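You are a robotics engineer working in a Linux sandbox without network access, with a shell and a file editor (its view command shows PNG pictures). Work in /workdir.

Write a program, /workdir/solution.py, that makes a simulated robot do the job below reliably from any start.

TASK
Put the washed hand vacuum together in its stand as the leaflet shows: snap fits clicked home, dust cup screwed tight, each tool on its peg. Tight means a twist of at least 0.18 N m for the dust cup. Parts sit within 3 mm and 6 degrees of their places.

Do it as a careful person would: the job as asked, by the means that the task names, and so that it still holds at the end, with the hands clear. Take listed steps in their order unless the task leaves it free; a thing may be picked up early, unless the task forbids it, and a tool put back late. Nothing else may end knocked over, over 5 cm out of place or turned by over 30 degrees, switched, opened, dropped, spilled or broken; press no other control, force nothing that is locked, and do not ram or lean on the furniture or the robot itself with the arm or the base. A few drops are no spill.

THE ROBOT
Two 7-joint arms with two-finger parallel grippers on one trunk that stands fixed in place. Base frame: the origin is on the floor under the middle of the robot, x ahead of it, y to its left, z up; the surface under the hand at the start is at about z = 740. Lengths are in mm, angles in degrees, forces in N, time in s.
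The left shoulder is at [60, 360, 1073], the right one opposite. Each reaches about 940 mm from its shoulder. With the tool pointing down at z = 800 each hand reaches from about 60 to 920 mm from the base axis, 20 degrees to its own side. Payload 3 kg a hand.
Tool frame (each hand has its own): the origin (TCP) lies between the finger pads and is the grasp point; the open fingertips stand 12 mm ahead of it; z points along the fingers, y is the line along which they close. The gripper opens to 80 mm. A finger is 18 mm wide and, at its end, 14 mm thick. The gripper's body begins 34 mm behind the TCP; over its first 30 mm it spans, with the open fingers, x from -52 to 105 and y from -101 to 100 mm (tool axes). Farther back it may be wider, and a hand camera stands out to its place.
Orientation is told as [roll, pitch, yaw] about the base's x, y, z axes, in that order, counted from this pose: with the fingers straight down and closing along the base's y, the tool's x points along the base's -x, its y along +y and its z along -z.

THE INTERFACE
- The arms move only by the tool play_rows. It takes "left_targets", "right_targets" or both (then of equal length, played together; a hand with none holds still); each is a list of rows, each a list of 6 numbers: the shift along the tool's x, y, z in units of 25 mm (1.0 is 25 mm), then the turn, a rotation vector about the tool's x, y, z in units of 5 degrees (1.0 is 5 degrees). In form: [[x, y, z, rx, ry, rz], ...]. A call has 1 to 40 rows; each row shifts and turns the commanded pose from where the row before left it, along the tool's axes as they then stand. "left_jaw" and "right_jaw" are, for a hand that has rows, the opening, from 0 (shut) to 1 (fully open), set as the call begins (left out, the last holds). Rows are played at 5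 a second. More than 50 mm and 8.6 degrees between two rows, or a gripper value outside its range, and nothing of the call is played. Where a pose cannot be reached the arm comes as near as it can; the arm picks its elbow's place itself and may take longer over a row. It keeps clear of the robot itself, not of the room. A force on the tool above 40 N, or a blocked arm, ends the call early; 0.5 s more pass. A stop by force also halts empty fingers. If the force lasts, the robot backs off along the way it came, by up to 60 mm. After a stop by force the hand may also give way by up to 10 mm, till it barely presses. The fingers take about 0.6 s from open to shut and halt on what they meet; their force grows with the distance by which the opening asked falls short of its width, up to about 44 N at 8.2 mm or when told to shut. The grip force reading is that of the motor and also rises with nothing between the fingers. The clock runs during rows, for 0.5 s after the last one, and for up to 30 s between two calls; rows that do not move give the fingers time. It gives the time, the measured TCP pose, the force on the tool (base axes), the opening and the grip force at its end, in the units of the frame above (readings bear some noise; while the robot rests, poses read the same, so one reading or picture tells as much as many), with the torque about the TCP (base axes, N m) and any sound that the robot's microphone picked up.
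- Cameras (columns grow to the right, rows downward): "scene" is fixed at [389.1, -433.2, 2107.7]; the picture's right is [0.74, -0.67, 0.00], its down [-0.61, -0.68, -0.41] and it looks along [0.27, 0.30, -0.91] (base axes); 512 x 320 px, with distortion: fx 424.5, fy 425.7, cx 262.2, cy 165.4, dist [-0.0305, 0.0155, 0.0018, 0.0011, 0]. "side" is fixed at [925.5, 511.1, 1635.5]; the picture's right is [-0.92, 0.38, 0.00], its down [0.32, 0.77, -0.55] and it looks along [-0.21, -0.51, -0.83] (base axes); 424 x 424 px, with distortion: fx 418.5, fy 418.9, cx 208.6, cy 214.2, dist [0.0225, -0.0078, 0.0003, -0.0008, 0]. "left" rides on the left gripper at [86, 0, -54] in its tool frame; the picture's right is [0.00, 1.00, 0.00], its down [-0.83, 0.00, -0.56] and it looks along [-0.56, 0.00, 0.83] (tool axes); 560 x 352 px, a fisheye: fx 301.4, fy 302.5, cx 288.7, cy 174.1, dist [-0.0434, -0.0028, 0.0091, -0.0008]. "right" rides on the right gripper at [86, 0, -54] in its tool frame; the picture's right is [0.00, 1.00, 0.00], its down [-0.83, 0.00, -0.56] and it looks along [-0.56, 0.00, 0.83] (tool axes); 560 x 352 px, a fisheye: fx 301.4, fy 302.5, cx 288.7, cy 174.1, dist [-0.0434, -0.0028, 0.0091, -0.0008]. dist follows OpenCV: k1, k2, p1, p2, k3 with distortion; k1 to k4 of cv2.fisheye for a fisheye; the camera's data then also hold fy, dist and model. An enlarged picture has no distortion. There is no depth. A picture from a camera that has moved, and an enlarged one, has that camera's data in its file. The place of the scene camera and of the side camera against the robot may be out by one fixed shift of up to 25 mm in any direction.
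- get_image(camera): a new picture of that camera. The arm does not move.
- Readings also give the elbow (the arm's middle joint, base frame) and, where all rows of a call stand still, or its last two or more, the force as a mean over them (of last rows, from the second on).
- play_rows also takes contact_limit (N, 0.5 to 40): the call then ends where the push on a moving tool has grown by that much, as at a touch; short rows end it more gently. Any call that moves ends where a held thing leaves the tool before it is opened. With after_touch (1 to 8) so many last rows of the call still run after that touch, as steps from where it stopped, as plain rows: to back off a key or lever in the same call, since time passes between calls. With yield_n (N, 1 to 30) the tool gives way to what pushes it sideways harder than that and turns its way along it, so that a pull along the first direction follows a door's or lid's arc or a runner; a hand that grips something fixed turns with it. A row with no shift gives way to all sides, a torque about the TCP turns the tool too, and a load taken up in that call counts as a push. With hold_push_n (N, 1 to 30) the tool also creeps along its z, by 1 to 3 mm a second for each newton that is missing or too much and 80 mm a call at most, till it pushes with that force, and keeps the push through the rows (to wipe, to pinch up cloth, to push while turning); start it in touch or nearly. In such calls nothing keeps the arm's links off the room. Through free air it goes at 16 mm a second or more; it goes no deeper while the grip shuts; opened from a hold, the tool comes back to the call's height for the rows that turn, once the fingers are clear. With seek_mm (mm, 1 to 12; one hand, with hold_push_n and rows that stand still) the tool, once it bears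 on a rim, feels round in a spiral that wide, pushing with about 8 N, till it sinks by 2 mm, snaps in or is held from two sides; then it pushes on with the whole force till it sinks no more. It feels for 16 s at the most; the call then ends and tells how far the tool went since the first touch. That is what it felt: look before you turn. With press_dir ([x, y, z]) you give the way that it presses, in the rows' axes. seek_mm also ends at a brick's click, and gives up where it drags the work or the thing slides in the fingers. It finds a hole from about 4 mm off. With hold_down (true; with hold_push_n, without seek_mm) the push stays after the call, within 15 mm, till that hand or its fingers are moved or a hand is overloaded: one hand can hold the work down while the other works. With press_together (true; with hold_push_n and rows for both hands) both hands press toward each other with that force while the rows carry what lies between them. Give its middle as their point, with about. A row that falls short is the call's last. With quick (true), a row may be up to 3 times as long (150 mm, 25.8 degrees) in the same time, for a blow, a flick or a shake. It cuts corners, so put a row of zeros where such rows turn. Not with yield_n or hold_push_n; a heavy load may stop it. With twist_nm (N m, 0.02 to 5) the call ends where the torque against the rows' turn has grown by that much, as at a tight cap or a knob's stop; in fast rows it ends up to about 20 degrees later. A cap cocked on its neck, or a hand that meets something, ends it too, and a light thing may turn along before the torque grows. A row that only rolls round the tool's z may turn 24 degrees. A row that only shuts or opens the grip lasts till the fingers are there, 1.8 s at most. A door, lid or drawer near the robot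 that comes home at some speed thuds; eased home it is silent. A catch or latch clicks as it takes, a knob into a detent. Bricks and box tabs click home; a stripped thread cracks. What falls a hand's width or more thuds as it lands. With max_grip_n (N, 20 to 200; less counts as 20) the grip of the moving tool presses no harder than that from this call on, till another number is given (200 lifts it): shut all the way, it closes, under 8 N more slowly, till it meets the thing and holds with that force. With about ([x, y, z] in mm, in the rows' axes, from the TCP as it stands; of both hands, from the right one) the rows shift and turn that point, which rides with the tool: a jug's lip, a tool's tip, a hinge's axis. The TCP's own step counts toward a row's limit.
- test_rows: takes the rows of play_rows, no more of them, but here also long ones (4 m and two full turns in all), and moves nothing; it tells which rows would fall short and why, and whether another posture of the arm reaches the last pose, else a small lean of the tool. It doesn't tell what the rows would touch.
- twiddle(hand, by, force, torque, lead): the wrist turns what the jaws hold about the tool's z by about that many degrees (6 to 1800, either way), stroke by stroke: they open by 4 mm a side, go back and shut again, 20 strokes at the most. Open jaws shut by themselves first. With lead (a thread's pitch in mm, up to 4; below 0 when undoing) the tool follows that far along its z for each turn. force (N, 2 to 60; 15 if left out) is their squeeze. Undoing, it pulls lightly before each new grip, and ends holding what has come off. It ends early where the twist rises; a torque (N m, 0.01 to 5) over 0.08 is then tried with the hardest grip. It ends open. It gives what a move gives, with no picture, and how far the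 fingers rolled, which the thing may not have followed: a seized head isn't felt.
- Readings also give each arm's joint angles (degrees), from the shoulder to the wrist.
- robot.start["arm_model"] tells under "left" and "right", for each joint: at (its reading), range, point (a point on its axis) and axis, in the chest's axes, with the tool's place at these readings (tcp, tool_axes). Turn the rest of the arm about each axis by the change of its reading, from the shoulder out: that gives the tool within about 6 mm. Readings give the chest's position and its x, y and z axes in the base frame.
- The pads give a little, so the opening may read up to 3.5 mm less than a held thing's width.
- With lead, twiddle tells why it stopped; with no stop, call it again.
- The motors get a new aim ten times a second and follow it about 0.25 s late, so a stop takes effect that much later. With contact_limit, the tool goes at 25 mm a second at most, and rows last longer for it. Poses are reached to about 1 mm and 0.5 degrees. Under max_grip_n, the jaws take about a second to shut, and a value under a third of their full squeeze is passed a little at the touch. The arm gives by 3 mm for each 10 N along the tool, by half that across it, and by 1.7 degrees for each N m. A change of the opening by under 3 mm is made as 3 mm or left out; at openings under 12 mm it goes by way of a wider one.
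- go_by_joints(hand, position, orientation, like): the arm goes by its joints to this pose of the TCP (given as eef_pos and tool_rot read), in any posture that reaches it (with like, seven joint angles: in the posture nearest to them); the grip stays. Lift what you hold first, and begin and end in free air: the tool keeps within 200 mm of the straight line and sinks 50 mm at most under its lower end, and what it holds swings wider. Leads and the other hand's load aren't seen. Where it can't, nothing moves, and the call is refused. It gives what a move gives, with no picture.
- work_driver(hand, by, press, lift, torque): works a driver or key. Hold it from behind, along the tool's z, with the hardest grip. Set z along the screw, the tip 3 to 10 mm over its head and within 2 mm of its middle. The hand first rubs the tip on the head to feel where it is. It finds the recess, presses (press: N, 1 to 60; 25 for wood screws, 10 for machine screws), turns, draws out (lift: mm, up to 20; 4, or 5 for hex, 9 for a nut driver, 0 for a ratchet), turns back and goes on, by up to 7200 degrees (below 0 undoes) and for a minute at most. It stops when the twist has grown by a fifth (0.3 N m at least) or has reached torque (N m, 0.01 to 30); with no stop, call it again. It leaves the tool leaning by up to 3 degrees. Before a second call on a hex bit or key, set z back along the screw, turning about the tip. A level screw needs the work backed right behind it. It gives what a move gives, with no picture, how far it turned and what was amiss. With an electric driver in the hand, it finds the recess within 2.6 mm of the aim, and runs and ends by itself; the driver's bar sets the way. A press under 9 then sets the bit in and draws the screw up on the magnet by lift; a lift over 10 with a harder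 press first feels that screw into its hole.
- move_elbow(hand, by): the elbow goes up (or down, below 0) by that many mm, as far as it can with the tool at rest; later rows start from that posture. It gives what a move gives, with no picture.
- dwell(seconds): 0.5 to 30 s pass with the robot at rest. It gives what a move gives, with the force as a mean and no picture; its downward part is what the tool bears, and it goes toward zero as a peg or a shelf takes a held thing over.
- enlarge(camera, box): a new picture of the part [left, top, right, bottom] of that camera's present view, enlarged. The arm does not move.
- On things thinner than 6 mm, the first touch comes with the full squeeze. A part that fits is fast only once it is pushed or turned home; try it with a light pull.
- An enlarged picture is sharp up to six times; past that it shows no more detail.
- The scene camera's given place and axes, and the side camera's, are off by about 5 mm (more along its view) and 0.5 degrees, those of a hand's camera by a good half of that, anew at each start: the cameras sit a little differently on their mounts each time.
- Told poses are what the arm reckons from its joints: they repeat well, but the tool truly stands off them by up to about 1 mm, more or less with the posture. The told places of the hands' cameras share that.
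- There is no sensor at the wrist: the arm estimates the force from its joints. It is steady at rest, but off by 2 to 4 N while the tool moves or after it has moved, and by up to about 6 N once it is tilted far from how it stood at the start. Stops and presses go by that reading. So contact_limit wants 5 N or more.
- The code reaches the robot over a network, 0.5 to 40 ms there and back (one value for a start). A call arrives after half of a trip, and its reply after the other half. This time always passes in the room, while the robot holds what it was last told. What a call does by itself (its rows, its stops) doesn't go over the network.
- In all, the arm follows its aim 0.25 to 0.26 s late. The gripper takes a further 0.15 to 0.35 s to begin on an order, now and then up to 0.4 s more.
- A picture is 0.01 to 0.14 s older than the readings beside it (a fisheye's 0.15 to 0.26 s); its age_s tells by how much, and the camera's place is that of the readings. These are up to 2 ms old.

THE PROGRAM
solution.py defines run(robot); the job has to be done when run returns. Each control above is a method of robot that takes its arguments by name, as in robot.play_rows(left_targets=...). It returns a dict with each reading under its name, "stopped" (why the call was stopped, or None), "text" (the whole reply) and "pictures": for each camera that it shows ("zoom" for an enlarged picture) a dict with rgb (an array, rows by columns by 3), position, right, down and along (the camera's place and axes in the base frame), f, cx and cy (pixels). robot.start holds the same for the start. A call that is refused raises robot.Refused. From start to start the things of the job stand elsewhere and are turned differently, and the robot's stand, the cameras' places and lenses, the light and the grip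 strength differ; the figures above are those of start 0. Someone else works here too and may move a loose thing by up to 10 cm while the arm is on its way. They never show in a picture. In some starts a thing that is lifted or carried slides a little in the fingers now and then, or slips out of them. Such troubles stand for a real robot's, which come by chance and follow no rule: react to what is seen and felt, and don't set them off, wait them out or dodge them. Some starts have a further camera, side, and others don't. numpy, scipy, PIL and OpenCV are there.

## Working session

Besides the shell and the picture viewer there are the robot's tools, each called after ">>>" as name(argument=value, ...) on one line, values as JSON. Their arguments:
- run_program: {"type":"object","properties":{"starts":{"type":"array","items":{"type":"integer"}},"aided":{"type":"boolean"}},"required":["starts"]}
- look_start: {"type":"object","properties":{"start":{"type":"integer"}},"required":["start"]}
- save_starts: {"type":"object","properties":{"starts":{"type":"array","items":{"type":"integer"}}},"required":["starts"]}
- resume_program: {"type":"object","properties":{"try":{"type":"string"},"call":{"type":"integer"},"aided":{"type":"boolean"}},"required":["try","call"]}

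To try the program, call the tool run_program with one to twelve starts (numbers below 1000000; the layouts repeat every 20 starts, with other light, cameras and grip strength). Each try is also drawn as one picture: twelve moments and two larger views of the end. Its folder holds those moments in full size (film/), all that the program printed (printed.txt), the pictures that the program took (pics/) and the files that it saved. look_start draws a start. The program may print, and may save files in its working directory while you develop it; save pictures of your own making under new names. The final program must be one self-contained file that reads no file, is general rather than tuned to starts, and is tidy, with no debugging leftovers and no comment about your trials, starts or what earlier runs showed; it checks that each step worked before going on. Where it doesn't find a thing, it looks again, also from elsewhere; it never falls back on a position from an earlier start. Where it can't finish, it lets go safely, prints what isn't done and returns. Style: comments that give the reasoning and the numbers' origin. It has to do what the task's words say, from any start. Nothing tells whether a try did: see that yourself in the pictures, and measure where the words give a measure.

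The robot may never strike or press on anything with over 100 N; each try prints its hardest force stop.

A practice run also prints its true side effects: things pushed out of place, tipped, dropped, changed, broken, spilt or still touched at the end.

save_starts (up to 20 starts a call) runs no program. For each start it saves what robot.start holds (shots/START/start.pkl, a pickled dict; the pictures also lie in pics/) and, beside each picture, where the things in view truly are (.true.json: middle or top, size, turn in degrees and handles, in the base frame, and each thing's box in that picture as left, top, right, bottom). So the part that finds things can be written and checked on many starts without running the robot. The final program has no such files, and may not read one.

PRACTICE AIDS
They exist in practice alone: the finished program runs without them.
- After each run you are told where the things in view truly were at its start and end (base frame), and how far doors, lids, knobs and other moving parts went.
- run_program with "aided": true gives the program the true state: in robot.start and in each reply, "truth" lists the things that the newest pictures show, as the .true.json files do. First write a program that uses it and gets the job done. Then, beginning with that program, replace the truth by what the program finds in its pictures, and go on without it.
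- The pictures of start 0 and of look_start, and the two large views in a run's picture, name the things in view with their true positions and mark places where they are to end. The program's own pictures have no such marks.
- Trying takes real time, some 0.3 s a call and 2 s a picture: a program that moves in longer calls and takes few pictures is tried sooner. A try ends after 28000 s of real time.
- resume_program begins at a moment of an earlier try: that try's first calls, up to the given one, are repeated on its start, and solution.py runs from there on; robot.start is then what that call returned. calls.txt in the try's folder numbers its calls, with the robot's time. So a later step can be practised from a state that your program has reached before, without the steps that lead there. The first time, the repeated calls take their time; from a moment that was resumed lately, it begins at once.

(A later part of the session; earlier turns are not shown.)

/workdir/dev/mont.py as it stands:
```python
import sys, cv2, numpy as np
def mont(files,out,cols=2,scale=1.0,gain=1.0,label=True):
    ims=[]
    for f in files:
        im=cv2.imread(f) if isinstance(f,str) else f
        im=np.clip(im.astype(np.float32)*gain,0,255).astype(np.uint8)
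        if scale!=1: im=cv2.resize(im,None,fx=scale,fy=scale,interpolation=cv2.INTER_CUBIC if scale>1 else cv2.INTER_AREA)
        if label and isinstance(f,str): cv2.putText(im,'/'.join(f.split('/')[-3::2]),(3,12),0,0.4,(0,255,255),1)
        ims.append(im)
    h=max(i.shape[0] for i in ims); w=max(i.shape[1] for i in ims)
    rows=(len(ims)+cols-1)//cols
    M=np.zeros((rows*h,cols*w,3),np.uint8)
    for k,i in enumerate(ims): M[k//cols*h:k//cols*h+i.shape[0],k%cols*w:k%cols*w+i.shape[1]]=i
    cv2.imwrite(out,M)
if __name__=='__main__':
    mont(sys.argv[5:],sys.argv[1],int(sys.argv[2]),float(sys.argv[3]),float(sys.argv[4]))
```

```bash
cd /workdir; cat src/30_views.py src/35_finder.py
```

```text
# ======================================================================================
# Pictures, and fitting shapes to their edges
# ======================================================================================

SIGHT = 410.0       # farther off, a pixel of a plain view covers well over a millimetre, and the view is slanted


class Thing:
    def __init__(self, name, T):
        self.name, self.shape, self.T = name, SHAPES[name], T

    @property
    def centre(self):
        return apply(self.T, self.shape.middle)

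    @property
    def axis(self):
        return self.T[:3, 2]

    @property
    def skin(self):
        return apply(self.T, self.shape.skin)

    @property
    def foot(self):
        return apply(self.T, self.shape.edge_at)[:, 2].min()

    def distance(self, points):
        return self.shape.distance(apply(inverse(self.T), points))


class Mount:
    """How far a hand camera truly sits off its told place (found by the calibration)."""

    def __init__(self):
        self.T = np.eye(4)


class View:
    """A picture from a hand camera, with the pose and the opening of that hand."""

    def __init__(self, picture, mount, tool, opening):
        self.picture, self.mount, self.tool, self.opening = picture, mount, tool, opening
        u, _, v = np.linalg.svd(np.c_[picture["right"], picture["down"], picture["along"]])
        self.told = pose(u @ v, picture["position"])
        self.rgb = np.asarray(picture["rgb"])
        self.kept = {}

    @property
    def T(self):
        return self.told @ self.mount.T

    @property
    def eye(self):
        return self.T[:3, 3]

    def pixels(self, points):
        p = self.picture
        x, y, z = np.moveaxis(apply(inverse(self.T).astype(points.dtype), points), -1, 0)
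        if p.get("model") == "fisheye":
            r = np.hypot(x, y) + 1e-6
            theta = np.minimum(np.arctan2(r, z), 1.4)
            k, t2 = [float(v) for v in p["dist"]], theta * theta
            s = theta * (1 + t2 * (k[0] + t2 * (k[1] + t2 * (k[2] + t2 * k[3])))) / r
        else:
            s = 1 / np.maximum(z, 1e-3)
        return np.stack([p["f"] * x * s + p["cx"], p.get("fy", p["f"]) * y * s + p["cy"]], -1)

    def within(self, uv, border=3):
        rows, cols = self.rgb.shape[:2]
        u, v = uv[..., 0], uv[..., 1]
        return (u > border) & (u < cols - 1 - border) & (v > border) & (v < rows - 1 - border)

    def behind_hand(self, points):
        """Which points the hand's own fingers and body hide, with 1.5 mm to spare."""
        back = inverse(self.tool)
        eye = apply(back, self.eye)
        ray = apply(back, points) - eye
        ray[np.abs(ray) < 1e-6] = 1e-6
        hidden = np.zeros(len(points), bool)
        for low, high in np.concatenate([finger_boxes(self.opening), BODY_BOXES[:1]]):
            a, b = (low - 1.5 - eye) / ray, (high + 1.5 - eye) / ray
            enter, leave = np.minimum(a, b).max(1), np.maximum(a, b).min(1)
            hidden |= (enter < leave) & (enter < 1) & (leave > 0)
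        return hidden

    def shows(self, points, others=()):
        seen = self.within(self.pixels(points)) & ~self.behind_hand(points)
        for other in others:
            back = inverse(other.T)
            seen[seen] = ~other.shape.blocks(apply(back, points[seen]), apply(back, self.eye))
        return seen

    def tones(self, blur):
        """The picture on a scale that lifts the dark tones, so that black parts keep their edges."""
        if blur not in self.kept:
            self.kept[blur] = cv2.GaussianBlur(100 * np.log(self.rgb.astype(np.float32) + 40), (0, 0), blur)
        return self.kept[blur]

    def paints(self):
        """For each pixel, how well (0 to 1) it matches each paint."""
        if "paints" not in self.kept:
            red, green, blue = np.moveaxis(np.log(cv2.GaussianBlur(self.rgb.astype(np.float32), (0, 0), 1) + 10), 2, 0)
            cues = np.dstack([(red + green + blue) / 3, red - green, blue - green])
            spots = np.dstack(np.meshgrid(*(np.arange(*span, 15.0) for span in WORK_AREA), TABLE_Z)).reshape(-1, 3)
            u, v = self.pixels(spots[self.shows(spots)]).astype(int).T
            # The table is what isn't wood-coloured, and of that the brighter part.
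            table = cues[v, u][cues[v, u, 1] - cues[v, u, 2] < 0.35]
            cues -= np.median(table[table[:, 0] >= np.percentile(table[:, 0], 40)], 0)
            self.kept["paints"] = np.dstack([
                np.exp(-0.5 * np.sum(((cues - np.float32(look)) / np.float32([light, hue, hue])) ** 2, 2))
                for *look, light, hue in PAINTS.values()])
        return self.kept["paints"]

    def edges_near(self, points, tangents, reach):
        """Looks across each model edge, `reach` mm to either side.

        Gives the direction in space in which it looked, and for 31 places along it the offset in mm
        and the strength (0 to 1) of the picture edge there.
        """
        uv = self.pixels(points)
        slopes = np.stack([self.pixels(points + 0.1 * e) - uv for e in np.eye(3)], 1) / 0.1
        along = unit(np.einsum("nk,nkj->nj", tangents, slopes))
        across = along[:, ::-1] * (1, -1)
        direction = np.einsum("nkj,nj->nk", slopes, across)
        scale = np.maximum(np.linalg.norm(direction, axis=1), 1e-3)         # pixels per mm
        step = max(0.5, reach * np.median(scale) / 15)
        blur = 1.0 if step < 1.4 else 2.0 if step < 2.8 else 4.0
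        places = np.arange(-17, 18) * step
        profile = 0
        for aside in (-2.0, 0.0, 2.0):
            at = (uv[:, None] + places[:, None] * across[:, None] + aside * along[:, None]).astype(np.float32)
            profile = profile + cv2.remap(self.tones(blur), at[..., 0], at[..., 1], cv2.INTER_LINEAR,
                                          borderMode=cv2.BORDER_REPLICATE) / 3
        contrast = np.sqrt(np.mean((profile[:, 2:] - profile[:, :-2]) ** 2, 2)) / (2 * step) * 2.5 * math.hypot(blur, 1)
        left, middle, right = contrast[:, :-2], contrast[:, 1:-1], contrast[:, 2:]
        peak = (middle > left) & (middle >= right)
        fine = 0.5 * (left - right) / np.minimum(left + right - 2 * middle, -1e-6)
        offset = (places[2:-2] + np.clip(fine, -0.5, 0.5) * step) / scale[:, None]
        # A step of 8 on this scale is 8 % in brightness: plain to see, and well above the grain.
        return unit(direction), offset, np.where(peak, middle ** 2 / (middle ** 2 + 8.0 ** 2), 0)


def visible_edges(thing, view, others=()):
    index = thing.shape.edges_seen_from(apply(inverse(thing.T), view.eye))
    others = [o for o in others if o is not thing]
    return index[view.shows(apply(thing.T, thing.shape.edge_at[index]), others)]


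def fit(things, views, slack, others=(), reaches=(3.0, 1.5, 0.8), mounts=(), axes=np.eye(3)):
    """Moves the things till their edges lie on those of the pictures.

    slack gives for each thing how far its pose may be out (mm along the three axes, then degrees
    about them). The places of the cameras in `mounts` are fitted too. Returns for each thing the
    share of its visible edge points that found an edge within half of the last reach.
    """
    spread = np.concatenate([np.asarray(s, float) * (1, 1, 1, *[math.radians(1)] * 3) for s in slack]
                            + [MOUNT_SLACK] * len(mounts))
    moved = np.zeros(len(spread))
    found = [0.0] * len(things)
    for reach in reaches:
        blocks = []
        for (k, thing), view in itertools.product(enumerate(things), views):
            if np.linalg.norm(thing.centre - view.eye) > SIGHT + thing.shape.bound:
                continue
            index = visible_edges(thing, view, [*things, *others])
            if len(index) < 10:
                continue
            points = apply(thing.T, thing.shape.edge_at[index])
            direction, offset, strength = view.edges_near(points, thing.shape.tangent[index] @ thing.T[:3, :3].T, reach)
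            slope = np.zeros((len(index), len(spread) // 6, 6))
            slope[:, k] = np.c_[direction @ axes, np.cross(points - thing.centre, direction) @ axes]
            if view.mount in mounts:
                own = view.T[:3, :3]
                slope[:, len(things) + mounts.index(view.mount)] = -np.c_[
                    direction @ own, np.cross(points - view.eye, direction) @ own]
            blocks.append((slope.reshape(len(index), -1) * spread, offset, strength, np.full(len(index), k)))
        if not blocks:
            break
        slope, offset, strength, owner = (np.concatenate(column) for column in zip(*blocks))
        step = np.zeros(len(spread))        # in units of the slack, so that the prior is the identity
        for width in reach * np.array([0.6, 0.5, 0.4, 0.33, 0.27, 0.27]):
            miss = offset - (slope @ step)[:, None]
            vote = strength * np.exp(-0.5 * (miss / width) ** 2)
            share = vote / (vote.sum(1, keepdims=True) + 0.1)
            # Neighbouring points err together, so each counts as a measurement good to 1 mm only.
            weight = share.sum(1)
            step = np.linalg.solve(slope.T @ (slope * weight[:, None]) + np.eye(len(step)),
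                                   slope.T @ np.sum(share * offset, 1) - moved)
        moved += step
        miss = offset - (slope @ step)[:, None]
        hit = np.max(strength * np.exp(-0.5 * (2 * miss / reach) ** 2), 1)
        changes = (step * spread).reshape(-1, 6)
        for k, thing in enumerate(things):
            thing.T = about(nudge((changes[k].reshape(2, 3) @ axes.T).ravel()), thing.centre) @ thing.T
            found[k] = hit[owner == k].mean() if np.any(owner == k) else 0.0
        for mount, change in zip(mounts, changes[len(things):]):
            mount.T = mount.T @ nudge(change)
    return found


# ======================================================================================
# Finding things anywhere on the table
# ======================================================================================

class Plan:
    """A view redrawn as if its camera looked straight down.

    In such a picture, moving a thing over the table shifts each of its points in proportion, so a
    whole grid of places can be tried at once. Its layers hold the evidence (below zero: against) for
    edges in 8 directions and for each paint; where the view shows nothing they are zero.
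    """
    HALF = 420      # mm round the spot under the camera; farther out the view is too slanted

    def __init__(self, view, step):
        self.view, self.eye, self.cell = view, view.eye, step / 3
        marks = np.arange(-self.HALF, self.HALF, self.cell)
        self.size = len(marks)
        spots = np.stack(np.broadcast_arrays(self.eye[0] + marks[:, None], self.eye[1] + marks, TABLE_Z), -1)
        uv = view.pixels(spots).astype(np.float32)
        shown = view.shows(spots[::3, ::3].reshape(-1, 3)).reshape(spots[::3, ::3].shape[:2])
        shown = cv2.erode(cv2.resize(shown.astype(np.uint8), uv.shape[:2]), np.ones((5, 5)), borderValue=0)
        tones = cv2.remap(view.tones(1.0 if self.cell < 2 else 2.0), uv, None, cv2.INTER_LINEAR)
        dx, dy = np.gradient(tones, axis=(0, 1))
        xx, xy, yy = ((a * b).mean(2) for a, b in ((dx, dx), (dx, dy), (dy, dy)))
        # Strong edges saturate, and a step counts for less where there are steps all round it.
        level = xx + yy + cv2.GaussianBlur(xx + yy, (0, 0), 3) / 2 + 1.5 ** 2
        layers = []
        for direction in np.arange(8) * np.pi / 8:      # of the edge; the step runs across it
            across = (yy - xx) * math.cos(2 * direction) - 2 * xy * math.sin(2 * direction)
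            match = np.maximum(across, 0) ** 3 / (xx + yy + 1e-3) ** 2 / level
            layers.append(1.5 * cv2.GaussianBlur(cv2.dilate(match, np.ones((3, 3))), (0, 0), 0.8) - 0.45)
        paints = cv2.remap(view.paints(), uv, None, cv2.INTER_NEAREST)
        layers += list(np.moveaxis(np.sqrt(paints), 2, 0) - 0.55)
        self.layers = (np.array(layers) * (100 * shown)).astype(np.int8).ravel()

    def evidence(self, shape, T, offsets):
        """How well the shape fits at T, moved by each of the offsets in x (rows) and in y (columns)."""
        edges, skin = shape.sketch(apply(inverse(T), self.eye) - shape.middle)
        sight = apply(T, np.concatenate([shape.edge_at[edges], shape.skin[skin]])) - self.eye
        tangent = shape.tangent[edges] @ T[:3, :3].T
        along = tangent[:, :2] - sight[:len(edges), :2] * (tangent[:, 2] / sight[:len(edges), 2])[:, None]
        layer = np.concatenate([np.round(np.arctan2(along[:, 1], along[:, 0]) * 8 / np.pi).astype(int) % 8,
                                8 + shape.skin_paint[skin]])
        zoom = ((TABLE_Z - self.eye[2]) / self.cell / sight[:, 2])[:, None, None]
        index = np.clip((sight[:, :2, None] + offsets) * zoom + self.HALF / self.cell + 0.5, 0, self.size - 1).astype(np.int32)
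        rows = (layer[:, None].astype(np.int32) * self.size + index[:, 0]) * self.size
        return self.layers.take(rows[:, :, None] + index[:, 1, None, :]).sum(0, dtype=np.int32) / (100 * len(layer))


def surface_under(spots, supports):
    """Height of the table, of a tray's floor or of the stand's plate under these spots."""
    height = np.full(spots.shape[:-1], TABLE_Z, float)
    for support in supports:
        inside = support.distance(np.concatenate([spots[..., :2], np.full((*height.shape, 1), TABLE_Z + 3)], -1)) < 0
        height[inside] = TABLE_Z + FLOORS[support.name]
    return height


def candidates(name, rests, plans, supports, count, leaflet=None):
    """The likeliest poses of a thing, from a grid of places, rests and headings."""
    shape, step = SHAPES[name], 3 * plans[0].cell
    poses = []
    for rest in rests:
        upright = abs(rest[2, 2]) > 0.999
        # Headings lie so close that the thing's ends are never out by much more than the grid's step.
        reach = shape.radius if upright else shape.bound
        headings = 1 if upright and shape.round else 2 * math.ceil(math.pi * reach / (2.6 * step))
        poses += [turn(Z, 360 * k / headings) @ rest for k in range(headings)]
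    offsets = step * (np.arange(18) - 8.5)
    found = []
    for x, y in itertools.product(*(np.arange(low + 9 * step, high + 9 * step, 18 * step) for low, high in WORK_AREA)):
        middle = np.array([x, y, TABLE_Z + 30.0])
        near = [p for p in plans if np.hypot(*(middle - p.eye)[:2]) < Plan.HALF - 80
                and p.view.within(p.view.pixels(middle), -30)]
        spots = np.dstack(np.broadcast_arrays(x + offsets[:, None], y + offsets))
        floor = surface_under(spots, supports)
        possible = np.ones(floor.shape, bool)
        if leaflet:     # it shows pictures of the parts, so nothing under or behind it counts
            across, up, _ = np.moveaxis(apply(inverse(leaflet.T), np.dstack([spots, floor])), 2, 0)
            possible = (np.abs(across) > 215) | (up < -4)
        levels = [(z, possible & (floor == z)) for z in np.unique(floor[possible])]
        if name == "ring":
            levels += [(z + BOSS_SEAT, there) for z, there in levels]
        for (z, there), T in itertools.product(levels if near else (), poses):
            score = sum(p.evidence(shape, shift(x, y, z) @ T, offsets) for p in near) / math.sqrt(len(near)) - 9 * ~there
            best = np.unravel_index(np.argmax(score), score.shape)
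            found.append((score[best], Thing(name, shift(*spots[best], z) @ T)))
    kept = []
    for _, thing in sorted(found, key=lambda item: -item[0]):
        if all(np.linalg.norm(thing.centre - k.centre) > 4 * step or apart(thing.T, k.T)[1] > 50 for k in kept):
            kept.append(thing)
        if len(kept) == count:
            break
    return kept


def best_views(thing, views, count=4):
    """The nearest views that show the thing."""
    showing = [v for v in views if v.shows(thing.skin[:40]).mean() > (0.6 if thing.name in PARTS else 0.2)
               and np.linalg.norm(v.eye - thing.centre) < SIGHT + thing.shape.bound]
    return sorted(showing, key=lambda v: np.linalg.norm(v.eye - thing.centre))[:count]


def colour_match(thing, views, others):
    matches = [np.zeros(1)]
    for view in views:
        index = thing.shape.skin_seen_from(apply(inverse(thing.T), view.eye))[:80]
        index = index[view.shows(apply(thing.T, thing.shape.skin[index]), [o for o in others if o is not thing])]
        u, v = np.round(view.pixels(apply(thing.T, thing.shape.skin[index]))).astype(int).T
        matches.append(np.sqrt(view.paints()[v, u, thing.shape.skin_paint[index]]))
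    return np.concatenate(matches).mean()


def turn_hole_to_foot(thing, views, others=()):
    """The filter's two ends differ only in the hole: a dark middle within a pale rim.

    Turns the pose end for end, and says so, if the views show the hole at what was taken for the top.
    """
    ring = np.array([(math.cos(a), math.sin(a), 0) for a in np.arange(12) * np.pi / 6])
    evidence = 0.0
    for view, (height, outward) in itertools.product(views, ((0, -1), (thing.shape.height, 1))):
        points = apply(thing.T, np.concatenate([3 * ring, 9.5 * ring]) + (0, 0, height))
        sight = view.eye - points.mean(0)
        facing = outward * unit(sight) @ thing.axis
        if facing > 0.25 and view.shows(points, others).all():
            u, v = np.round(view.pixels(points)).astype(int).T
            middle, rim = view.tones(1.0)[v, u].reshape(2, -1).mean(1)
            # The hole is about 40 steps of tone darker than its rim; the closed end is even.
            pixels_per_mm = view.picture["f"] / np.linalg.norm(sight)
            evidence += outward * np.clip(rim - middle - 15, -15, 15) * min(facing * pixels_per_mm, 2) ** 2
    if evidence > 0:
        thing.T = thing.T @ about(turn(X, 180), thing.shape.middle)
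    return evidence > 0


def resting_slack(thing, mm):
    """What may be unknown about a thing that rests on something: mostly its place and its heading."""
    if abs(thing.axis[2]) < 0.99:
        return mm, mm, 1.5, 2, 2, 3 * mm       # it may lie across a rim
    return mm, mm, 0.2, 0.1, 0.1, 0.01 if thing.shape.round else 120 * mm / max(thing.shape.radius, 20)
```

```bash
cd /workdir; cat src/40_kinematics.py src/50_arm.py src/60_bench.py
```

```text
# ======================================================================================
# Arm kinematics
# ======================================================================================

class Chain:
    """One arm's joints, from the model in robot.start. Works on many postures at once."""

    def __init__(self, model, chest, outward):
        self.outward = outward
        self.zero = np.array(model["at"], float)
        self.low, self.high = np.array(model["range"], float).T
        self.point = apply(chest, np.array(model["point"], float))
        self.axis = unit(np.array(model["axis"], float) @ chest[:3, :3].T)
        self.tool = chest @ pose(Rotation.from_matrix(np.transpose(model["tool_axes"])).as_matrix(), model["tcp"])
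        self.cross = np.array([np.cross(np.eye(3), a) for a in self.axis])

    def forward(self, joints):
        """Tool poses (n, 4, 4), and each joint's point and axis (n, 7, 3)."""
        q = np.radians(joints - self.zero)[..., None, None]
        turns = np.eye(3) + np.sin(q) * self.cross + (1 - np.cos(q)) * (self.cross @ self.cross)
        R, t = np.broadcast_to(np.eye(3), (len(joints), 3, 3)), np.zeros((len(joints), 3))
        points, axes = [], []
        for j in range(7):
            points.append(R @ self.point[j] + t)
            axes.append(R @ self.axis[j])
            R = R @ turns[:, j]
            t = points[-1] - R @ self.point[j]
        T = np.tile(np.eye(4), (len(joints), 1, 1))
        T[:, :3, :3], T[:, :3, 3] = R @ self.tool[:3, :3], R @ self.tool[:3, 3] + t
        return T, np.stack(points, 1), np.stack(axes, 1)

    def link_balls(self, joints):
        """Balls (n, 9, 4) round the arm from the wrist to the upper arm, with 10 mm to spare."""
        T, points, axes = self.forward(joints)
        wrist, elbow = points[:, 5], points[:, 3]
        back, plate = unit(elbow - wrist), -self.outward * axes[:, 5]       # the forearm bulges to one side
        balls = [(wrist, 60), ((wrist + T[:, :3, 3] - 207 * T[:, :3, 2]) / 2, 55), (wrist + 82 * plate, 50),
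                 (wrist + 82 * plate + 70 * back, 45), (wrist + 65 * plate + 145 * back, 50),
                 (wrist + 25 * plate + 220 * back, 60), (wrist + 300 * back, 70), (elbow, 75),
                 ((elbow + points[:, 1]) / 2, 80)]
        return np.stack([np.c_[centre, np.full(len(centre), radius + 10)] for centre, radius in balls], 1)

    def solve(self, goals, seeds, rounds=40, margin=4.0):
        """Damped least squares from the seeds, `margin` degrees inside the joints' ranges.

        Gives the postures, and which of them reach their goals.
        """
        q = np.array(np.broadcast_to(seeds, (len(goals), 7)), float)
        low, high = self.low + margin, self.high - margin
        live = np.arange(len(q))
        for _ in range(rounds):
            T, points, axes = self.forward(q[live])
            # 200 mm count as much as one radian: the hand's length from the wrist.
            error = np.c_[(goals[live, :3, 3] - T[:, :3, 3]) / 200,
                          rotvec(goals[live, :3, :3] @ T[:, :3, :3].transpose(0, 2, 1))]
            size = np.linalg.norm(error, axis=1)
            go = size > 0.002
            live, error, size = live[go], error[go], size[go]
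            if not len(live):
                break
            J = np.concatenate([np.cross(axes[go], T[go, None, :3, 3] - points[go]) / 200, axes[go]], 2)
            for _ in range(2):      # a joint that the step would take out of its range drops out
                damping = (0.001 + 0.05 * size ** 2)[:, None, None] * np.eye(6)
                step = np.degrees(J @ np.linalg.solve(J.transpose(0, 2, 1) @ J + damping, error[..., None]))[..., 0]
                J = J * ~(((q[live] <= low) & (step < 0)) | ((q[live] >= high) & (step > 0)))[..., None]
            step *= np.minimum(1, 25 / np.maximum(np.abs(step).max(1, keepdims=True), 1e-9))
            q[live] = np.clip(q[live] + step, low, high)
        reached = np.ones(len(q), bool)
        reached[live] = False
        return q, reached


# ======================================================================================
# Driving the arms
# ======================================================================================

class Trouble(Exception):
    """A step didn't go as it should. The job then looks round afresh and tries again."""


class Link:
    """The line to the robot. It keeps the latest readings and all that the microphone has heard."""

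    def __init__(self, robot):
        self.robot, self.readings, self.sounds = robot, robot.start, []

    def call(self, control, **arguments):
        try:
            reply = getattr(self.robot, control)(**arguments)
        except self.robot.Refused as refusal:
            raise Trouble(f"{control} was refused: {refusal}") from None
        if "left_eef_pos" in reply:
            self.readings = reply
        for line in reply["text"].splitlines():
            if line.startswith("heard:"):
                self.sounds += line[6:].replace(",", " ").split()
        return reply


class Arm:
    STILL = [0.0] * 6

    def __init__(self, link, side):
        start = link.robot.start
        self.link, self.side, self.outward = link, side, 1 if side == "left" else -1
        self.chain = Chain(start["arm_model"][side], pose(np.transpose(start["chest axes"]), start["chest position"]),
                           self.outward)
        self.mount = Mount()
        self.first_view = View(start["pictures"][side], self.mount, self.T, self.opening)
        self.held, self.grip, self.held_width = None, None, None      # the part's name, its pose in the tool, its width

    def reading(self, name):
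        return np.array(self.link.readings[f"{self.side}_{name}"], float)

    @property
    def T(self):
        return pose(Rotation.from_euler("xyz", self.reading("tool_rot"), degrees=True).as_matrix(),
                    self.reading("eef_pos")) @ DOWN

    @property
    def joints(self):
        return self.reading("joint angles")

    @property
    def force(self):
        return self.reading("wrist_force")

    @property
    def opening(self):
        return float(self.reading("gripper_width"))

    @property
    def load(self):
        return Thing(self.held, self.T @ self.grip)

    def balls(self):
        """The hand and what it holds, in the tool frame."""
        balls = hand_balls(round(self.opening))
        if self.held:
            balls = np.concatenate([balls, np.c_[apply(self.grip, SHAPES[self.held].skin[:200]), np.full(200, 3)]])
        return balls

    def play(self, rows, opening=None, **options):
        """Plays rows; gives the reason if they were stopped."""
        if opening is not None:
            options[self.side + "_jaw"] = float(np.clip(opening / 80, 0, 1))
        for k in range(0, len(rows), 40):
            stopped = self.link.call("play_rows", **{self.side + "_targets": rows[k:k + 40]}, **options)["stopped"]
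            if stopped:
                return stopped
        return None

    def jaws(self, opening, **options):
        self.play([self.STILL] * 4, opening, **options)

    def line(self, goal, pace=20.0, turn_pace=6.0, **limits):
        """Moves the aim by the step from the tool's pose to the goal, `pace` mm a row, and lets the arm settle."""
        start = self.T
        mm, degrees = apart(start, goal)
        count = max(1, math.ceil(mm / pace), math.ceil(degrees / turn_pace))
        marks = [between(start, goal, k / count) for k in range(count + 1)]
        steps = [inverse(a) @ b for a, b in zip(marks, marks[1:])]
        rows = [np.r_[T[:3, 3] / 25, np.degrees(rotvec(T[:3, :3])) / 5].tolist() for T in steps]
        return self.play(rows + [self.STILL] * 3, **limits)

    def must_go_on(self, stopped):
        """Whether a move is to be taken up again after this stop. Soft parts seem to leave the tool when they don't."""
        if stopped and "left the tool" not in stopped:
            raise Trouble(f"the {self.side} arm was {stopped}")
        if self.held and self.opening < self.held_width - 4:
            name, self.held = self.held, None
            raise Trouble(f"the {name} slipped out of the fingers")
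        return bool(stopped)

    def reach(self, goal, within=0.3, **options):
        """Goes to the goal in a straight line through free air, and corrects what it falls short."""
        for _ in range(4):
            mm, degrees = apart(self.T, goal)
            if mm < within and degrees < within:
                return
            self.must_go_on(self.line(goal, **options))
        if apart(self.T, goal)[0] > within + 2:
            raise Trouble(f"the {self.side} arm can't reach its goal")

    def hop(self, goal, posture):
        """Goes to the goal by the joints, ending in about that posture."""
        R = (goal @ DOWN)[:3, :3]
        yaw = math.atan2(R[1, 0], R[0, 0])
        rest = turn(Z, -math.degrees(yaw))[:3, :3] @ R      # taken apart this way, a level tool is no special case
        angles = np.degrees([math.atan2(-rest[1, 2], rest[1, 1]), math.atan2(-rest[2, 0], rest[0, 0]), yaw])
        for _ in range(3):
            if not self.must_go_on(self.link.call("go_by_joints", hand=self.side, position=goal[:3, 3].tolist(),
                                                  orientation=angles.tolist(), like=posture.tolist())["stopped"]):
                return

    def look(self, points=None):
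        """A picture from this hand's camera: all of it, or enlarged round the given points."""
        if points is None:
            picture = self.link.call("get_image", camera=self.side)["pictures"][self.side]
        else:
            # The camera rides with the tool, so the first picture tells where in the frame a point is.
            uv = self.first_view.pixels(apply(self.first_view.tool @ inverse(self.T), points))
            size = np.array(self.first_view.rgb.shape[1::-1])
            low, high = np.clip(uv.min(0), 0, size), np.clip(uv.max(0), 0, size)
            half = np.clip((high - low).max() / 2 + 15, 45, size[1] // 2 - 1)
            middle = np.clip((low + high) / 2, half, size - half)
            box = [int(v) for v in (*(middle - half), *(middle + half))]
            picture = self.link.call("enlarge", camera=self.side, box=box)["pictures"]["zoom"]
        return View(picture, self.mount, self.T, self.opening)


# ======================================================================================
# The map of the table
# ======================================================================================

class Bench:
    # A rating is the share of edges found times the match of colours. A thing's true pose rates 0.2
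    # to 0.6; empty places rate under 0.15, and a wrong pose of the right thing up to 0.25.
    FOUND, SURE = 0.14, 0.3

    def __init__(self):
        self.things = {}        # by name: the stand, the trays, the ring's boss, and each part that isn't in a hand
        self.seated = []        # the parts that are in their places

    def others(self, thing):
        """What may hide a thing."""
        return [t for t in self.things.values() if t is not thing and t.name != "tray"
                and np.linalg.norm(t.centre - thing.centre) < t.shape.bound + thing.shape.bound + 120]

    def loose(self):
        return [name for name in PARTS if name in self.things and name not in self.seated]

    def supports(self):
        return [t for t in self.things.values() if t.name in FLOORS]

    def seat(self, name):
        """Where the part belongs: on its peg, or on the axis of what it goes onto."""
        T = self.things["stand"].T @ shift(PEG_X.get(name, SOCKET_X), 0, PARTS[name].seat)
        if PARTS[name].onto != "stand":
            T[:2, 3] = self.things[PARTS[name].onto].centre[:2]
        return T

    def clearance(self, balls, skip=()):
        """For each set of balls (n, m, 4), the least room between it and anything on the map."""
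        points, radius = balls[..., :3].reshape(-1, 3), balls[..., 3].ravel()
        gap = points[:, 2] - TABLE_Z
        low, high = points.min(0) - radius.max() - 20, points.max(0) + radius.max() + 20
        for name, thing in self.things.items():
            centre, bound = thing.centre, thing.shape.bound
            if name not in skip and np.all((centre + bound > low) & (centre - bound < high)):
                near = np.flatnonzero(points[:, 2] - radius < thing.skin[:, 2].max() + 20)
                near = near[np.linalg.norm(points[near] - centre, axis=1) - radius[near] < bound + 20]
                gap[near] = np.minimum(gap[near], thing.distance(points[near]))
        return (gap - radius).reshape(balls.shape[:2]).min(1)

    def rate(self, thing, views, reaches=(4, 2.5, 1.5), slack=None):
        """Fits a thing to plain views, and tells how well its edges and its colours are borne out."""
        others = self.others(thing)
        edges, = fit([thing], views, [slack or resting_slack(thing, 3)], others, reaches)
        return edges * colour_match(thing, views, others) * min(1, 0.4 + 0.2 * len(views))

    def find_supports(self, views):
        """Puts the stand, the two trays and the leaflet on the map."""
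        plans, found = [Plan(view, 12) for view in views], {}
        for name, keys in (("stand", ["stand"]), ("tray", ["first tray", "second tray"]), ("leaflet", ["leaflet"])):
            rest = LEAFLET_LEAN if name == "leaflet" else np.eye(4)
            rated = [(self.rate(t, best_views(t, views, 6), (12, 7, 4, 2.5), (8, 8, 0.01, 0.01, 0.01, 4)), t)
                     for t in candidates(name, [rest], plans, [], 3 * len(keys))]
            for rating, thing in sorted(rated, key=lambda item: -item[0]):
                if keys and rating > self.FOUND and all(np.linalg.norm(thing.centre - t.centre) > 150 for t in found.values()):
                    found[keys.pop(0)] = thing
        if "stand" not in found:
            raise Trouble("the stand isn't to be seen")
        if "stand" in self.things:      # what is in the stand goes with it
            for name in self.seated:
                self.things[name].T = found["stand"].T @ inverse(self.things["stand"].T) @ self.things[name].T
        self.things.update(found)

    def find_parts(self, names, views):
        """Searches the views for these parts and puts those that it finds on the map."""
        for name in names:
            self.things.pop(name, None)
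        plans, rated = [Plan(view, 4) for view in views], []
        for name in names:
            rests = SHAPES[name].rests()[:2 if name in EITHER_WAY_UP else None]
            for some in (rests[:1], rests[1:]):      # the slow search for fallen parts only if need be
                if not any(rating > self.SURE and thing.name == name for rating, thing in rated):
                    rated += [(self.rate(t, best_views(t, views)), t)
                              for t in candidates(name, some, plans, self.supports(), 4, self.things.get("leaflet"))]
        # The best ratings go first, and no two things can be in the same place.
        for rating, thing in sorted(rated, key=lambda item: -item[0]):
            taken = [t for t in self.things.values() if t.name in PARTS]
            if rating > self.FOUND and thing.name not in self.things and not any(
                    t.distance(thing.skin).min() < -3 or np.linalg.norm(t.centre - thing.centre) < 15 for t in taken):
                self.things[thing.name] = thing
        if "filter" in names and "filter" in self.things:
            turn_hole_to_foot(self.things["filter"], views, self.others(self.things["filter"]))
        ring = self.things.get("ring")
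        if "ring" in names and ring and ring.foot > surface_under(ring.centre, self.supports()) + BOSS_SEAT / 2:
            self.things["boss"] = Thing("boss", raised(ring.T, -BOSS_SEAT))

    def calibrate(self, views, reaches):
        """Finds how the hand cameras truly sit, from things whose sizes and heights are known."""
        things = [t for t in self.things.values() if t.name != "boss" and t.axis[2] > 0.999]
        slack = [(3, 3, 0.01, 0.01, 0.01, 0.01 if t.shape.round else 2) for t in things]
        fit(things, views, slack, reaches=reaches, mounts=list(dict.fromkeys(view.mount for view in views)))

    def free_spots(self, thing):
        """Places where a part can be stood for a while: on the trays, and on the table before the stand."""
        stand = self.things["stand"].T
        before = -stand[:3, 1] * np.sign(stand[0, 1])
        spots = [stand[:3, 3] + 125 * before + along * stand[:3, 0] for along in (0, -70, 70)]
        spots += [apply(t.T, np.array([x, y, 0.0])) for t in self.supports() if t.name == "tray"
                  for x in (-60, 0, 60) for y in (-85, -30, 30, 85)]
        spots = np.array([(*spot[:2], surface_under(spot, self.supports())) for spot in spots])
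        room = np.array([min(t.distance(spot + (0, 0, 14)) for name, t in self.things.items()
                             if name != thing.name and t.name != "tray") for spot in spots])
        # Room for a finger beside the part; the roomiest of the near places first.
        order = np.argsort(np.linalg.norm(spots - stand[:3, 3], axis=1) - 3 * np.minimum(room, 70))
        return [shift(spots[k]) for k in order if room[k] > thing.shape.radius + 22]
```

```bash
cd /workdir; cat src/70_planner.py; cat dev/defs.py dev/s9.py; cat solution.py; ls dev
```

```text
# ======================================================================================
# Planning grasps and paths
# ======================================================================================

# T: the tool in the part's frame. width: of the part between the pads.
Grasp = namedtuple("Grasp", "cost T width")
# Where a hand takes or leaves a part: the part's pose, how far above it the hand arrives, and in what posture.
Station = namedtuple("Station", "cost part rise posture room")
Move = namedtuple("Move", "cost arm grasp source target")

EASY_POSTURE = np.array([0, 25, 0, 100, 0, 55, 0.0])        # elbow up, hand down over the table
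# Starts for the search of postures: the forearm rolled either way, the hand rolled either way.
SEEDS = np.array([EASY_POSTURE + (0, 0, 0, 0, forearm, 0, hand) for forearm in (0, -115, 115) for hand in (-135, -30, 70)])
RING_DROP = 10.0        # the ring is let go this far up the neck, where the fingertips are still above the motor's body


def grasp_at(name, height, lean, closing=0):
    """Pinches the part at that height, the hand leaning from its axis; above zero, the camera is the upper side."""
    T = shift(0, 0, height) @ turn(Z, closing) @ turn(Y, lean) @ DOWN @ shift(0, 0, -PAD)
    x, y, z = apply(inverse(T), SHAPES[name].edge_at).T
    return Grasp(0.5 * (abs(lean) / 45) ** 1.5, T, 2 * np.abs(y[(np.abs(x) < 9) & (z > -6.5) & (z < 12)]).max())


@functools.lru_cache(maxsize=None)
def grasps_for(name):
    """The grasps that suit a part, cheapest first: straight from above is best."""
    grasps = []
    for rank, pinch in enumerate(PARTS[name].pinches):
        height, *closing = np.atleast_1d(pinch)
        for lean in (0, -10, 10) if name == "ring" else range(-90, 91, 10):
            grasp = grasp_at(name, height, lean, *closing)
            palm = box_balls(BODY_BOXES[:1], 6, 4)
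            if SHAPES[name].distance(apply(grasp.T, palm[:, :3])).min() > 4:
                grasps.append(grasp._replace(cost=grasp.cost + (2.0 if name == "ring" else 0.2) * rank))
    return sorted(grasps, key=lambda grasp: grasp.cost)


def posture_cost(chain, joints):
    """Postures near a joint's limit, or with the arm stretched, leave no room for corrections."""
    spare = np.minimum(joints - chain.low, chain.high - joints)
    return (np.sum(np.maximum(1 - spare / 25, 0) ** 2, 1) + np.maximum((60 - joints[:, 3]) / 22, 0) ** 2
            + 0.1 * np.sum(((joints - EASY_POSTURE) / 90) ** 2, 1))


def postures_for(chain, goals, seeds=SEEDS):
    """The best posture for each goal, and its cost (infinite if out of reach)."""
    joints, reached = chain.solve(np.repeat(goals, len(seeds), 0), np.tile(seeds, (len(goals), 1)), 25, margin=8)
    cost = np.where(reached & (joints[:, 3] > 35), posture_cost(chain, joints), np.inf).reshape(len(goals), -1)
    return joints.reshape(len(goals), -1, 7)[np.arange(len(goals)), cost.argmin(1)], cost.min(1)


class Planner:
    RISES = np.array([0, 12, 28, 48, 72, 100, 130, 165, 200])       # heights at which the way down is checked

    def __init__(self, bench, arms):
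        self.bench, self.arms = bench, arms

    def stations(self, name, parts, grasp, opening, least_rise=0, arms=None, steepest=95, skip=None):
        """Of these poses of a part, the best for each arm to come straight down on with this grasp.

        Gives a dict from arm to Station, without the arms that can't do it.
        """
        tools = parts @ grasp.T
        tilt = np.degrees(np.arccos(np.clip(-tools[:, 2, 2], -1, 1)))
        hand, skip = hand_balls(round(opening)), skip or (name,)
        balls = placed(hand, tools)
        fits = tilt <= steepest
        if fits.any():
            fits[fits] = self.bench.clearance(balls[fits], skip) > 0
        if not fits.any():
            return {}
        parts, tools, tilt, balls = parts[fits], tools[fits], tilt[fits], balls[fits]
        room = np.array([self.bench.clearance(balls + (0, 0, rise, 0), skip) for rise in self.RISES])
        lowest = np.minimum((balls[..., 2] - balls[..., 3]).min(1), Thing(name, parts[0]).foot)
        # The hand arrives above all loose parts, and with room to spare for the swing of a move by the joints.
        free = (lowest + self.RISES[:, None] > OVERHEAD) & (self.RISES[:, None] >= least_rise) & (room > 12)
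        level = free.argmax(0)
        room = np.where(free.any(0), np.minimum.accumulate(room)[level, np.arange(len(level))], -1)
        cost = 2 * np.maximum(1 - room / 8, 0) ** 2 + 0.3 * (tilt / 45) ** 2 + np.where(room > 0, 0, np.inf)
        hovers = tools.copy()
        hovers[:, 2, 3] += self.RISES[level]
        best = {}
        for arm in arms or self.arms:
            low, strain = postures_for(arm.chain, tools)
            high, reached = arm.chain.solve(hovers, low, margin=8)
            links = np.concatenate([arm.chain.link_balls(low), arm.chain.link_balls(high)], 1)
            good = reached & (np.abs(high - low).max(1) < 45) & (high[:, 3] > 35) & (self.bench.clearance(links) > 0)
            total = np.where(good, cost + (strain + posture_cost(arm.chain, high)) / 2, np.inf)
            k = total.argmin()
            if total[k] < np.inf:
                best[arm] = Station(total[k], parts[k], self.RISES[level[k]], high[k], room[k])
        return best

    @staticmethod
    def alike(name, T, any_heading=False):
        """The poses of a part that can't be told from T (or, for a free place, any heading)."""
        step = 15 if SHAPES[name].round or any_heading else 180
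        turns = [turn(Z, degrees) for degrees in range(0, 360, step)]
        if name in EITHER_WAY_UP and T[2, 2] < 0.5:
            flipped = T @ about(turn(X, 180), SHAPES[name].middle)
            return np.array([S @ t for S in (T, flipped) for t in turns])
        return np.array([T @ t for t in turns])

    def move(self, name, source, target, to_seat, worst=np.inf):
        """The cheapest way for one hand to take the part at `source` and leave it at `target`, or None."""
        best = None
        sources, targets = self.alike(name, source), self.alike(name, target, not to_seat)
        for grasp in grasps_for(name):
            if grasp.cost + 0.5 > min(worst, best.cost if best else np.inf):
                break
            takes = self.stations(name, sources, grasp, grasp.width + 10, 48, steepest=72)
            leaves = takes and self.stations(name, targets, grasp, grasp.width + 7,
                                             PARTS[name].travel + 22 if to_seat else 28, list(takes))
            for arm, leave in leaves.items():
                cost = grasp.cost + takes[arm].cost + leave.cost
                if cost < min(worst, best.cost if best else np.inf):
                    best = Move(cost, arm, grasp, takes[arm], leave)
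        return best

    def release_pose(self, name):
        return raised(self.bench.seat(name), RING_DROP if name == "ring" else 0)

    def first_move(self, name):
        """What to do next to get the part to its seat: (the part to move, the move, whether it ends at the seat)."""
        things = self.bench.things
        part, seat = things[name], self.release_pose(name)
        direct = self.move(name, part.T, seat, True)
        # Standing the part somewhere else first is worth it only if the direct move is a poor one.
        limit = direct.cost - 2 if direct else np.inf
        if limit > 2.5:
            for spot in self.bench.free_spots(part)[:4]:
                onward = self.move(name, spot, seat, True, limit - 1)
                there = onward and self.move(name, part.T, spot, False, limit - onward.cost)
                if there:
                    return name, there, False
        if direct:
            return name, direct, True
        # Perhaps a neighbour is in the way: the nearest that can be moved is set aside.
        for other in sorted(self.bench.loose(), key=lambda n: things[n].distance(part.skin).min()):
            if other not in (name, "ring") and things[other].distance(part.skin).min() < 70:
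                for spot in [s for s in self.bench.free_spots(things[other]) if np.linalg.norm(s[:3, 3] - part.centre) > 130][:3]:
                    aside = self.move(other, things[other].T, spot, False)
                    if aside:
                        return other, aside, False
        raise Trouble(f"no hand can get at the {name}")

    def path(self, arm, goal, posture):
        """Postures to pass on a free way to the goal: straight in the joints if that is clear, else round about."""
        start, balls = arm.joints, arm.balls()
        other = next(a for a in self.arms if a is not arm)
        beside = np.concatenate([other.chain.link_balls(other.joints[None])[0], placed(other.balls()[::12], other.T[None])[0]])

        def clear(a, b):
            joints = np.linspace(a, b, math.ceil(np.abs(b - a).max() / 2.5) + 2)
            tools = arm.chain.forward(joints)[0]
            hand, links = placed(balls, tools), arm.chain.link_balls(joints)
            both = np.concatenate([hand[:, ::12], links], 1)
            between_arms = (np.linalg.norm(both[:, :, None, :3] - beside[:, :3], axis=3) - both[..., 3:] - beside[:, 3])
            room = np.min([self.bench.clearance(np.concatenate([hand, links], 1)), between_arms.min((1, 2)) - 10,
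                           (hand[..., 2] - hand[..., 3]).min(1) - OVERHEAD + 15,
                           (hand[..., 0] - hand[..., 3]).min(1) - 230], 0)       # the trunk is behind that
            # The way may be no tighter than its two ends, and keeps 25 mm of room where it is far from both.
            far = [np.linalg.norm(tools[:, :3, 3] - T[:3, 3], axis=1) for T in (arm.T, goal)]
            wanted = np.minimum(25, np.minimum(*(np.minimum(end_room, 10) - 5 + mm / 8
                                                 for end_room, mm in zip(ends or (room[0], room[-1]), far))))
            return np.all(room > wanted), (room[0], room[-1])

        ends = None
        straight, ends = clear(start, posture)
        if straight:
            return [start, posture]
        ways = [[start, EASY_POSTURE + (0, -25, 0, 15, 0, 10, (start[6] + posture[6]) / 2), posture]]
        for height in (930, 980, 1030, 1080, 1130):
            ups, reached = arm.chain.solve(np.array([raised(T, max(height - T[2, 3], 0)) for T in (arm.T, goal)]),
                                           np.array([start, posture]))
            if reached.all():
                ways += [[start, ups[0], posture], [start, ups[1], posture], [start, *ups, posture],
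                         [start, ups[0], ways[0][1], ups[1], posture]]
        random = np.random.default_rng(0)
        ways += [[start, np.clip((start + posture) / 2 + random.normal((0, -15, 0, 0, 0, 0, 0), 25),
                                 arm.chain.low + 10, arm.chain.high - 10), posture] for _ in range(80)]
        for way in sorted(ways, key=lambda way: np.linalg.norm(np.diff(way, axis=0) * (2, 2, 2, 2, 1, 1, 0.5), axis=1).sum()):
            if all(clear(a, b)[0] for a, b in zip(way, way[1:])):
                return way
        raise Trouble(f"no free way for the {arm.side} arm")


import sys,pickle,time,glob; sys.path.insert(0,'dev')
from mont import mont
for f in sorted(glob.glob('src/[1-9]*.py')): exec(compile(open(f).read(),f,'exec'))
NAMES={'battery pack':'battery','motor unit':'motor','sealing ring':'ring','pleated filter':'filter','foam sleeve':'foam','mesh strainer':'strainer','dust cup':'cup','nose cone':'cone','extension tube':'tube','crevice nozzle':'crevice','dusting brush':'brush','mattress nozzle':'mattress','vacuum stand':'stand','vacuum parts tray':'tray','nozzle tray':'tray'}
def draw(view,things,others=(),gain=1.0,col=(0,255,0),im=None,r=7):
    if im is None: im=(255*(view.rgb[...,::-1]/255.)**.8).astype(np.uint8).copy()
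    for t in things:
        i=visible_edges(t,view,[*things,*others])
        for u,v in view.pixels(apply(t.T,t.shape.edge_at[i])): cv2.circle(im,(int(round(u*16)),int(round(v*16))),r,col,-1,cv2.LINE_AA,4)
    return im
def load(s):
    T,out,st=pickle.load(open(glob.glob('runs/02[34]_start%d/views.pkl'%s)[0],'rb')); M={'left':Mount(),'right':Mount()}
    return T,[View(p,M[h],pose(pr[1],pr[0]),w) for n,h,p,pr,w in out],M,st
class FakeRobot:
    def __init__(s,st): s.start=st
    class Refused(Exception): pass
exec(open('dev/defs.py').read())
import inspect
src=open('src/35_finder.py').read(); src=src[src.index('def turn_hole'):src.index('def resting_slack')].replace("            evidence +=","            LOG.append((outward,round(rim-middle),round(float(facing*pixels_per_mm),1)))\n            evidence +="); exec(src)
for s in map(int,sys.argv[1:]):
    LOG=[]
    T,V,M,st=load(s); t0=time.time(); B=Bench()
    B.find_supports(V); B.calibrate(V,(6,4,2.5,1.5)); t1=time.time(); B.find_parts(list(PARTS),V); t2=time.time(); B.calibrate(V,(2.5,1.5,1))
    err={NAMES[n]:(B.things[NAMES[n]].centre-t['centre']) if NAMES[n] in B.things else np.full(3,99) for n,t in T.items() if NAMES.get(n) in PARTS}
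    L=B.things.get('leaflet')
    print(s,'t',round(t1-t0),round(t2-t1),[(k,e.round(1).tolist()) for k,e in err.items() if np.linalg.norm(e)>2.5],L and ((apply(L.T,np.zeros(3))+96.5*unit(L.T[:3,1]*(1,1,0))-B.things['stand'].centre)[:2].round(),round(heading(L.T[:3,0]))),LOG,flush=True)
    pickle.dump({k:(t.name,t.T) for k,t in B.things.items()},open('dev/map%d.pkl'%s,'wb'))
import numpy as np, cv2, math, os, sys, time
from scipy.spatial.transform import Rotation as Rot
R0=np.diag([-1.,1.,-1.])
def rot(r=0,p=0,y=0): return Rot.from_euler('xyz',[r,p,y],degrees=True).as_matrix()@R0
def rpy(R): return Rot.from_matrix(R@R0).as_euler('xyz',degrees=True)
class Bot:
    def __init__(s,robot):
        s.r=robot; s.last=robot.start; s.cmd={}
        s.truth={}
        s.note(robot.start)
        for h in('left','right'): s.cmd[h]=s.pose(h)
    def note(s,r):
        if 'left_eef_pos' in r: s.last=r
        for t in r.get('truth',[]) or []: s.truth[t['name']]=t
        return r
    def pose(s,h): return np.array(s.last[h+'_eef_pos'],float),rot(*s.last[h+'_tool_rot'])
    def rows(s,h,p,R,step=40,dstep=7.5,frm=None):
        p0,Ra=frm or s.cmd[h]
        p=np.array(p,float)
        rv=Rot.from_matrix(Ra.T@R).as_rotvec()
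        n=max(1,math.ceil(np.linalg.norm(p-p0)/step),math.ceil(np.degrees(np.linalg.norm(rv))/dstep))
        out=[]; Rc=Ra
        for i in range(n):
            out.append([*(Rc.T@(p-p0)/n/25),*(np.degrees(rv)/n/5)])
            Rc=Rc@Rot.from_rotvec(rv/n).as_matrix()
        return [[float(x) for x in r] for r in out]
    def move(s,h,p,R=None,jaw=None,step=40,still=0,**kw):
        if R is None: R=s.cmd[h][1]
        rows=s.rows(h,p,R,step)+[[0.]*6]*still
        for i in range(0,len(rows),40):
            a={h+'_targets':rows[i:i+40],**kw}
            if jaw is not None: a[h+'_jaw']=jaw
            r=s.note(s.r.play_rows(**a))
            if r['stopped']: break
        s.cmd[h]=(np.array(p,float),R)
        if r['stopped']: s.cmd[h]=s.pose(h)
        return r
    def show(s,h,tag=''):
        l=s.last
        print(tag,l['clock'],l[h+'_eef_pos'],l[h+'_tool_rot'],'F',l[h+'_wrist_force'],'T',l[h+'_torque'],'w',l[h+'_gripper_width'],l[h+'_grip_force'],'q',l[h+'_joint angles'],l['stopped'])
def project(pic,P):
    P=np.asarray(P,float); d=P-np.asarray(pic['position'])
    x,y,z=d@pic['right'],d@pic['down'],d@pic['along']
    if pic.get('model')=='fisheye':
        r=np.hypot(x,y)+1e-9; t=np.arctan2(r,z); k=pic['dist']; t2=t*t
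        s=t*(1+t2*(k[0]+t2*(k[1]+t2*(k[2]+t2*k[3]))))/r
        return np.stack([pic['f']*x*s+pic['cx'],pic['fy']*y*s+pic['cy']],-1)
    x,y=x/z,y/z
    if 'dist' in pic:
        k1,k2,p1,p2,k3=pic['dist']; r2=x*x+y*y; s=1+r2*(k1+r2*(k2+r2*k3))
        x,y=x*s+2*p1*x*y+p2*(r2+2*x*x),y*s+p1*(r2+2*y*y)+2*p2*x*y
    return np.stack([pic['f']*x+pic['cx'],pic.get('fy',pic['f'])*y+pic['cy']],-1)
def zoom(robot,cam,pic,P,rad):
    c=project(pic,P); r=rad*pic['f']/np.linalg.norm(np.array(P)-pic['position'])
    H,W=pic['rgb'].shape[:2]
    box=[int(max(0,c[0]-r)),int(max(0,c[1]-r)),int(min(W,c[0]+r)),int(min(H,c[1]+r))]
    return robot.enlarge(camera=cam,box=box)['pictures']['zoom']
def brief(r,h,tag=''):
    extra=[l for l in r['text'].split('\n') if not l.startswith(('left','right','chest','clock'))]
    print(tag,r.get('clock'),r.get(h+'_eef_pos'),r.get(h+'_tool_rot'),'F',r.get(h+'_wrist_force'),'T',r.get(h+'_torque'),'w',r.get(h+'_gripper_width'),r.get(h+'_grip_force'),extra)
class Exp(Bot):
    def fine(s,h,p,R=None,**kw):
        s.move(h,p,R,still=4,**kw); R=s.cmd[h][1]
        s.cmd[h]=s.pose(h)
        if np.linalg.norm(s.cmd[h][0]-p)>.3: s.move(h,p,R,still=3)
    def jaw(s,h,w,**kw):
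        return s.note(s.r.play_rows(**{h+'_targets':[[0.]*6]*4,h+'_jaw':w/80},**kw))
    def where(s,h,*names):
        s.note(s.r.get_image(camera=h)); 
        for n in names: t=s.truth[n]; print('   truth',n,t['centre'],t['yaw'],t['tilt'],t['foot_top_z'])
    def pick(s,h,n,dz,yaw=0,off=(0,0),w=None,grip=200,hi=960):
        t=s.truth[n]; c=np.array(t['centre']); p=np.array([c[0]+off[0],c[1]+off[1],t['foot_top_z'][0]+dz])
        s.move(h,[*s.cmd[h][0][:2],max(hi,s.cmd[h][0][2])]); s.move(h,[*p[:2],hi],rot(0,0,yaw),jaw=(w or t['size'][0]+16)/80); s.fine(h,p+[0,0,50]); brief(s.move(h,p,step=15,still=2),h,'at '+n)
        brief(s.jaw(h,0,max_grip_n=grip),h,'shut'); brief(s.move(h,[*p[:2],hi],step=25,still=2),h,'lifted'); s.where(h,n)
def snap(robot,h,P,rad,name):
    pic=robot.get_image(camera=h)['pictures'][h]
    z=zoom(robot,h,pic,P,rad); cv2.imwrite(name+'.png',z['rgb'][...,::-1])
def byj(b,h,p,R,like=None):
    kw={} if like is None else {'like':like}
    r=b.note(b.r.go_by_joints(hand=h,position=[float(x) for x in p],orientation=[float(x) for x in rpy(R)],**kw)); b.cmd[h]=(np.array(p,float),R); return r
def frame(z,x):
    z=np.array(z,float); z/=np.linalg.norm(z); x=np.array(x,float); x-=z*(x@z); x/=np.linalg.norm(x); return np.c_[x,np.cross(z,x),z]
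def hd(a): return np.array([math.cos(math.radians(a)),math.sin(math.radians(a)),0])
import pickle
def run(robot):
    b=Exp(robot); out=[]
    for h,s in (('left',1),('right',-1)):
        b.move(h,[480,s*420,1040],rot(0,0,0))
    for h,s in (('left',1),('right',-1)):
        for x,y,yaw in ((700,450,-90),(720,180,-90),(640,100,0),(720,30,90),(700,250,90),(580,350,0)):
            r=b.move(h,[x,s*y,1010],rot(0,0,s*yaw),still=4,step=48)
            pic=b.note(robot.get_image(camera=h))['pictures'][h]
            out.append(('survey',h,pic,b.pose(h),r[h+'_gripper_width']))
            if r['stopped']: print(h,x,y,r['stopped'])
        b.move(h,[420,s*420,1060],rot(0,0,0))
    pickle.dump((b.truth,out,{k:v for k,v in robot.start.items() if k not in('pictures','truth')}),open('views.pkl','wb'))
G.pkl
Ra.pkl
Rb.pkl
a.txt
b.txt
base0.py
defs.py
map100.pkl
map101.pkl
map102.pkl
map103.pkl
map104.pkl
map105.pkl
map106.pkl
map107.pkl
map108.pkl
map109.pkl
map110.pkl
map111.pkl
map112.pkl
map113.pkl
map114.pkl
map115.pkl
map116.pkl
map117.pkl
map118.pkl
map119.pkl
meas.py
meas2.py
meas3.py
meas4.py
meas5.py
mont.py
outlines.py
s1.py
s10.py
s11.py
s12.py
s13.py
s14.py
s2.py
s3.py
s4.py
s5.py
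s6.py
s7.py
s8.py
s9.py
t_kin.py
tmpdefs.py
```

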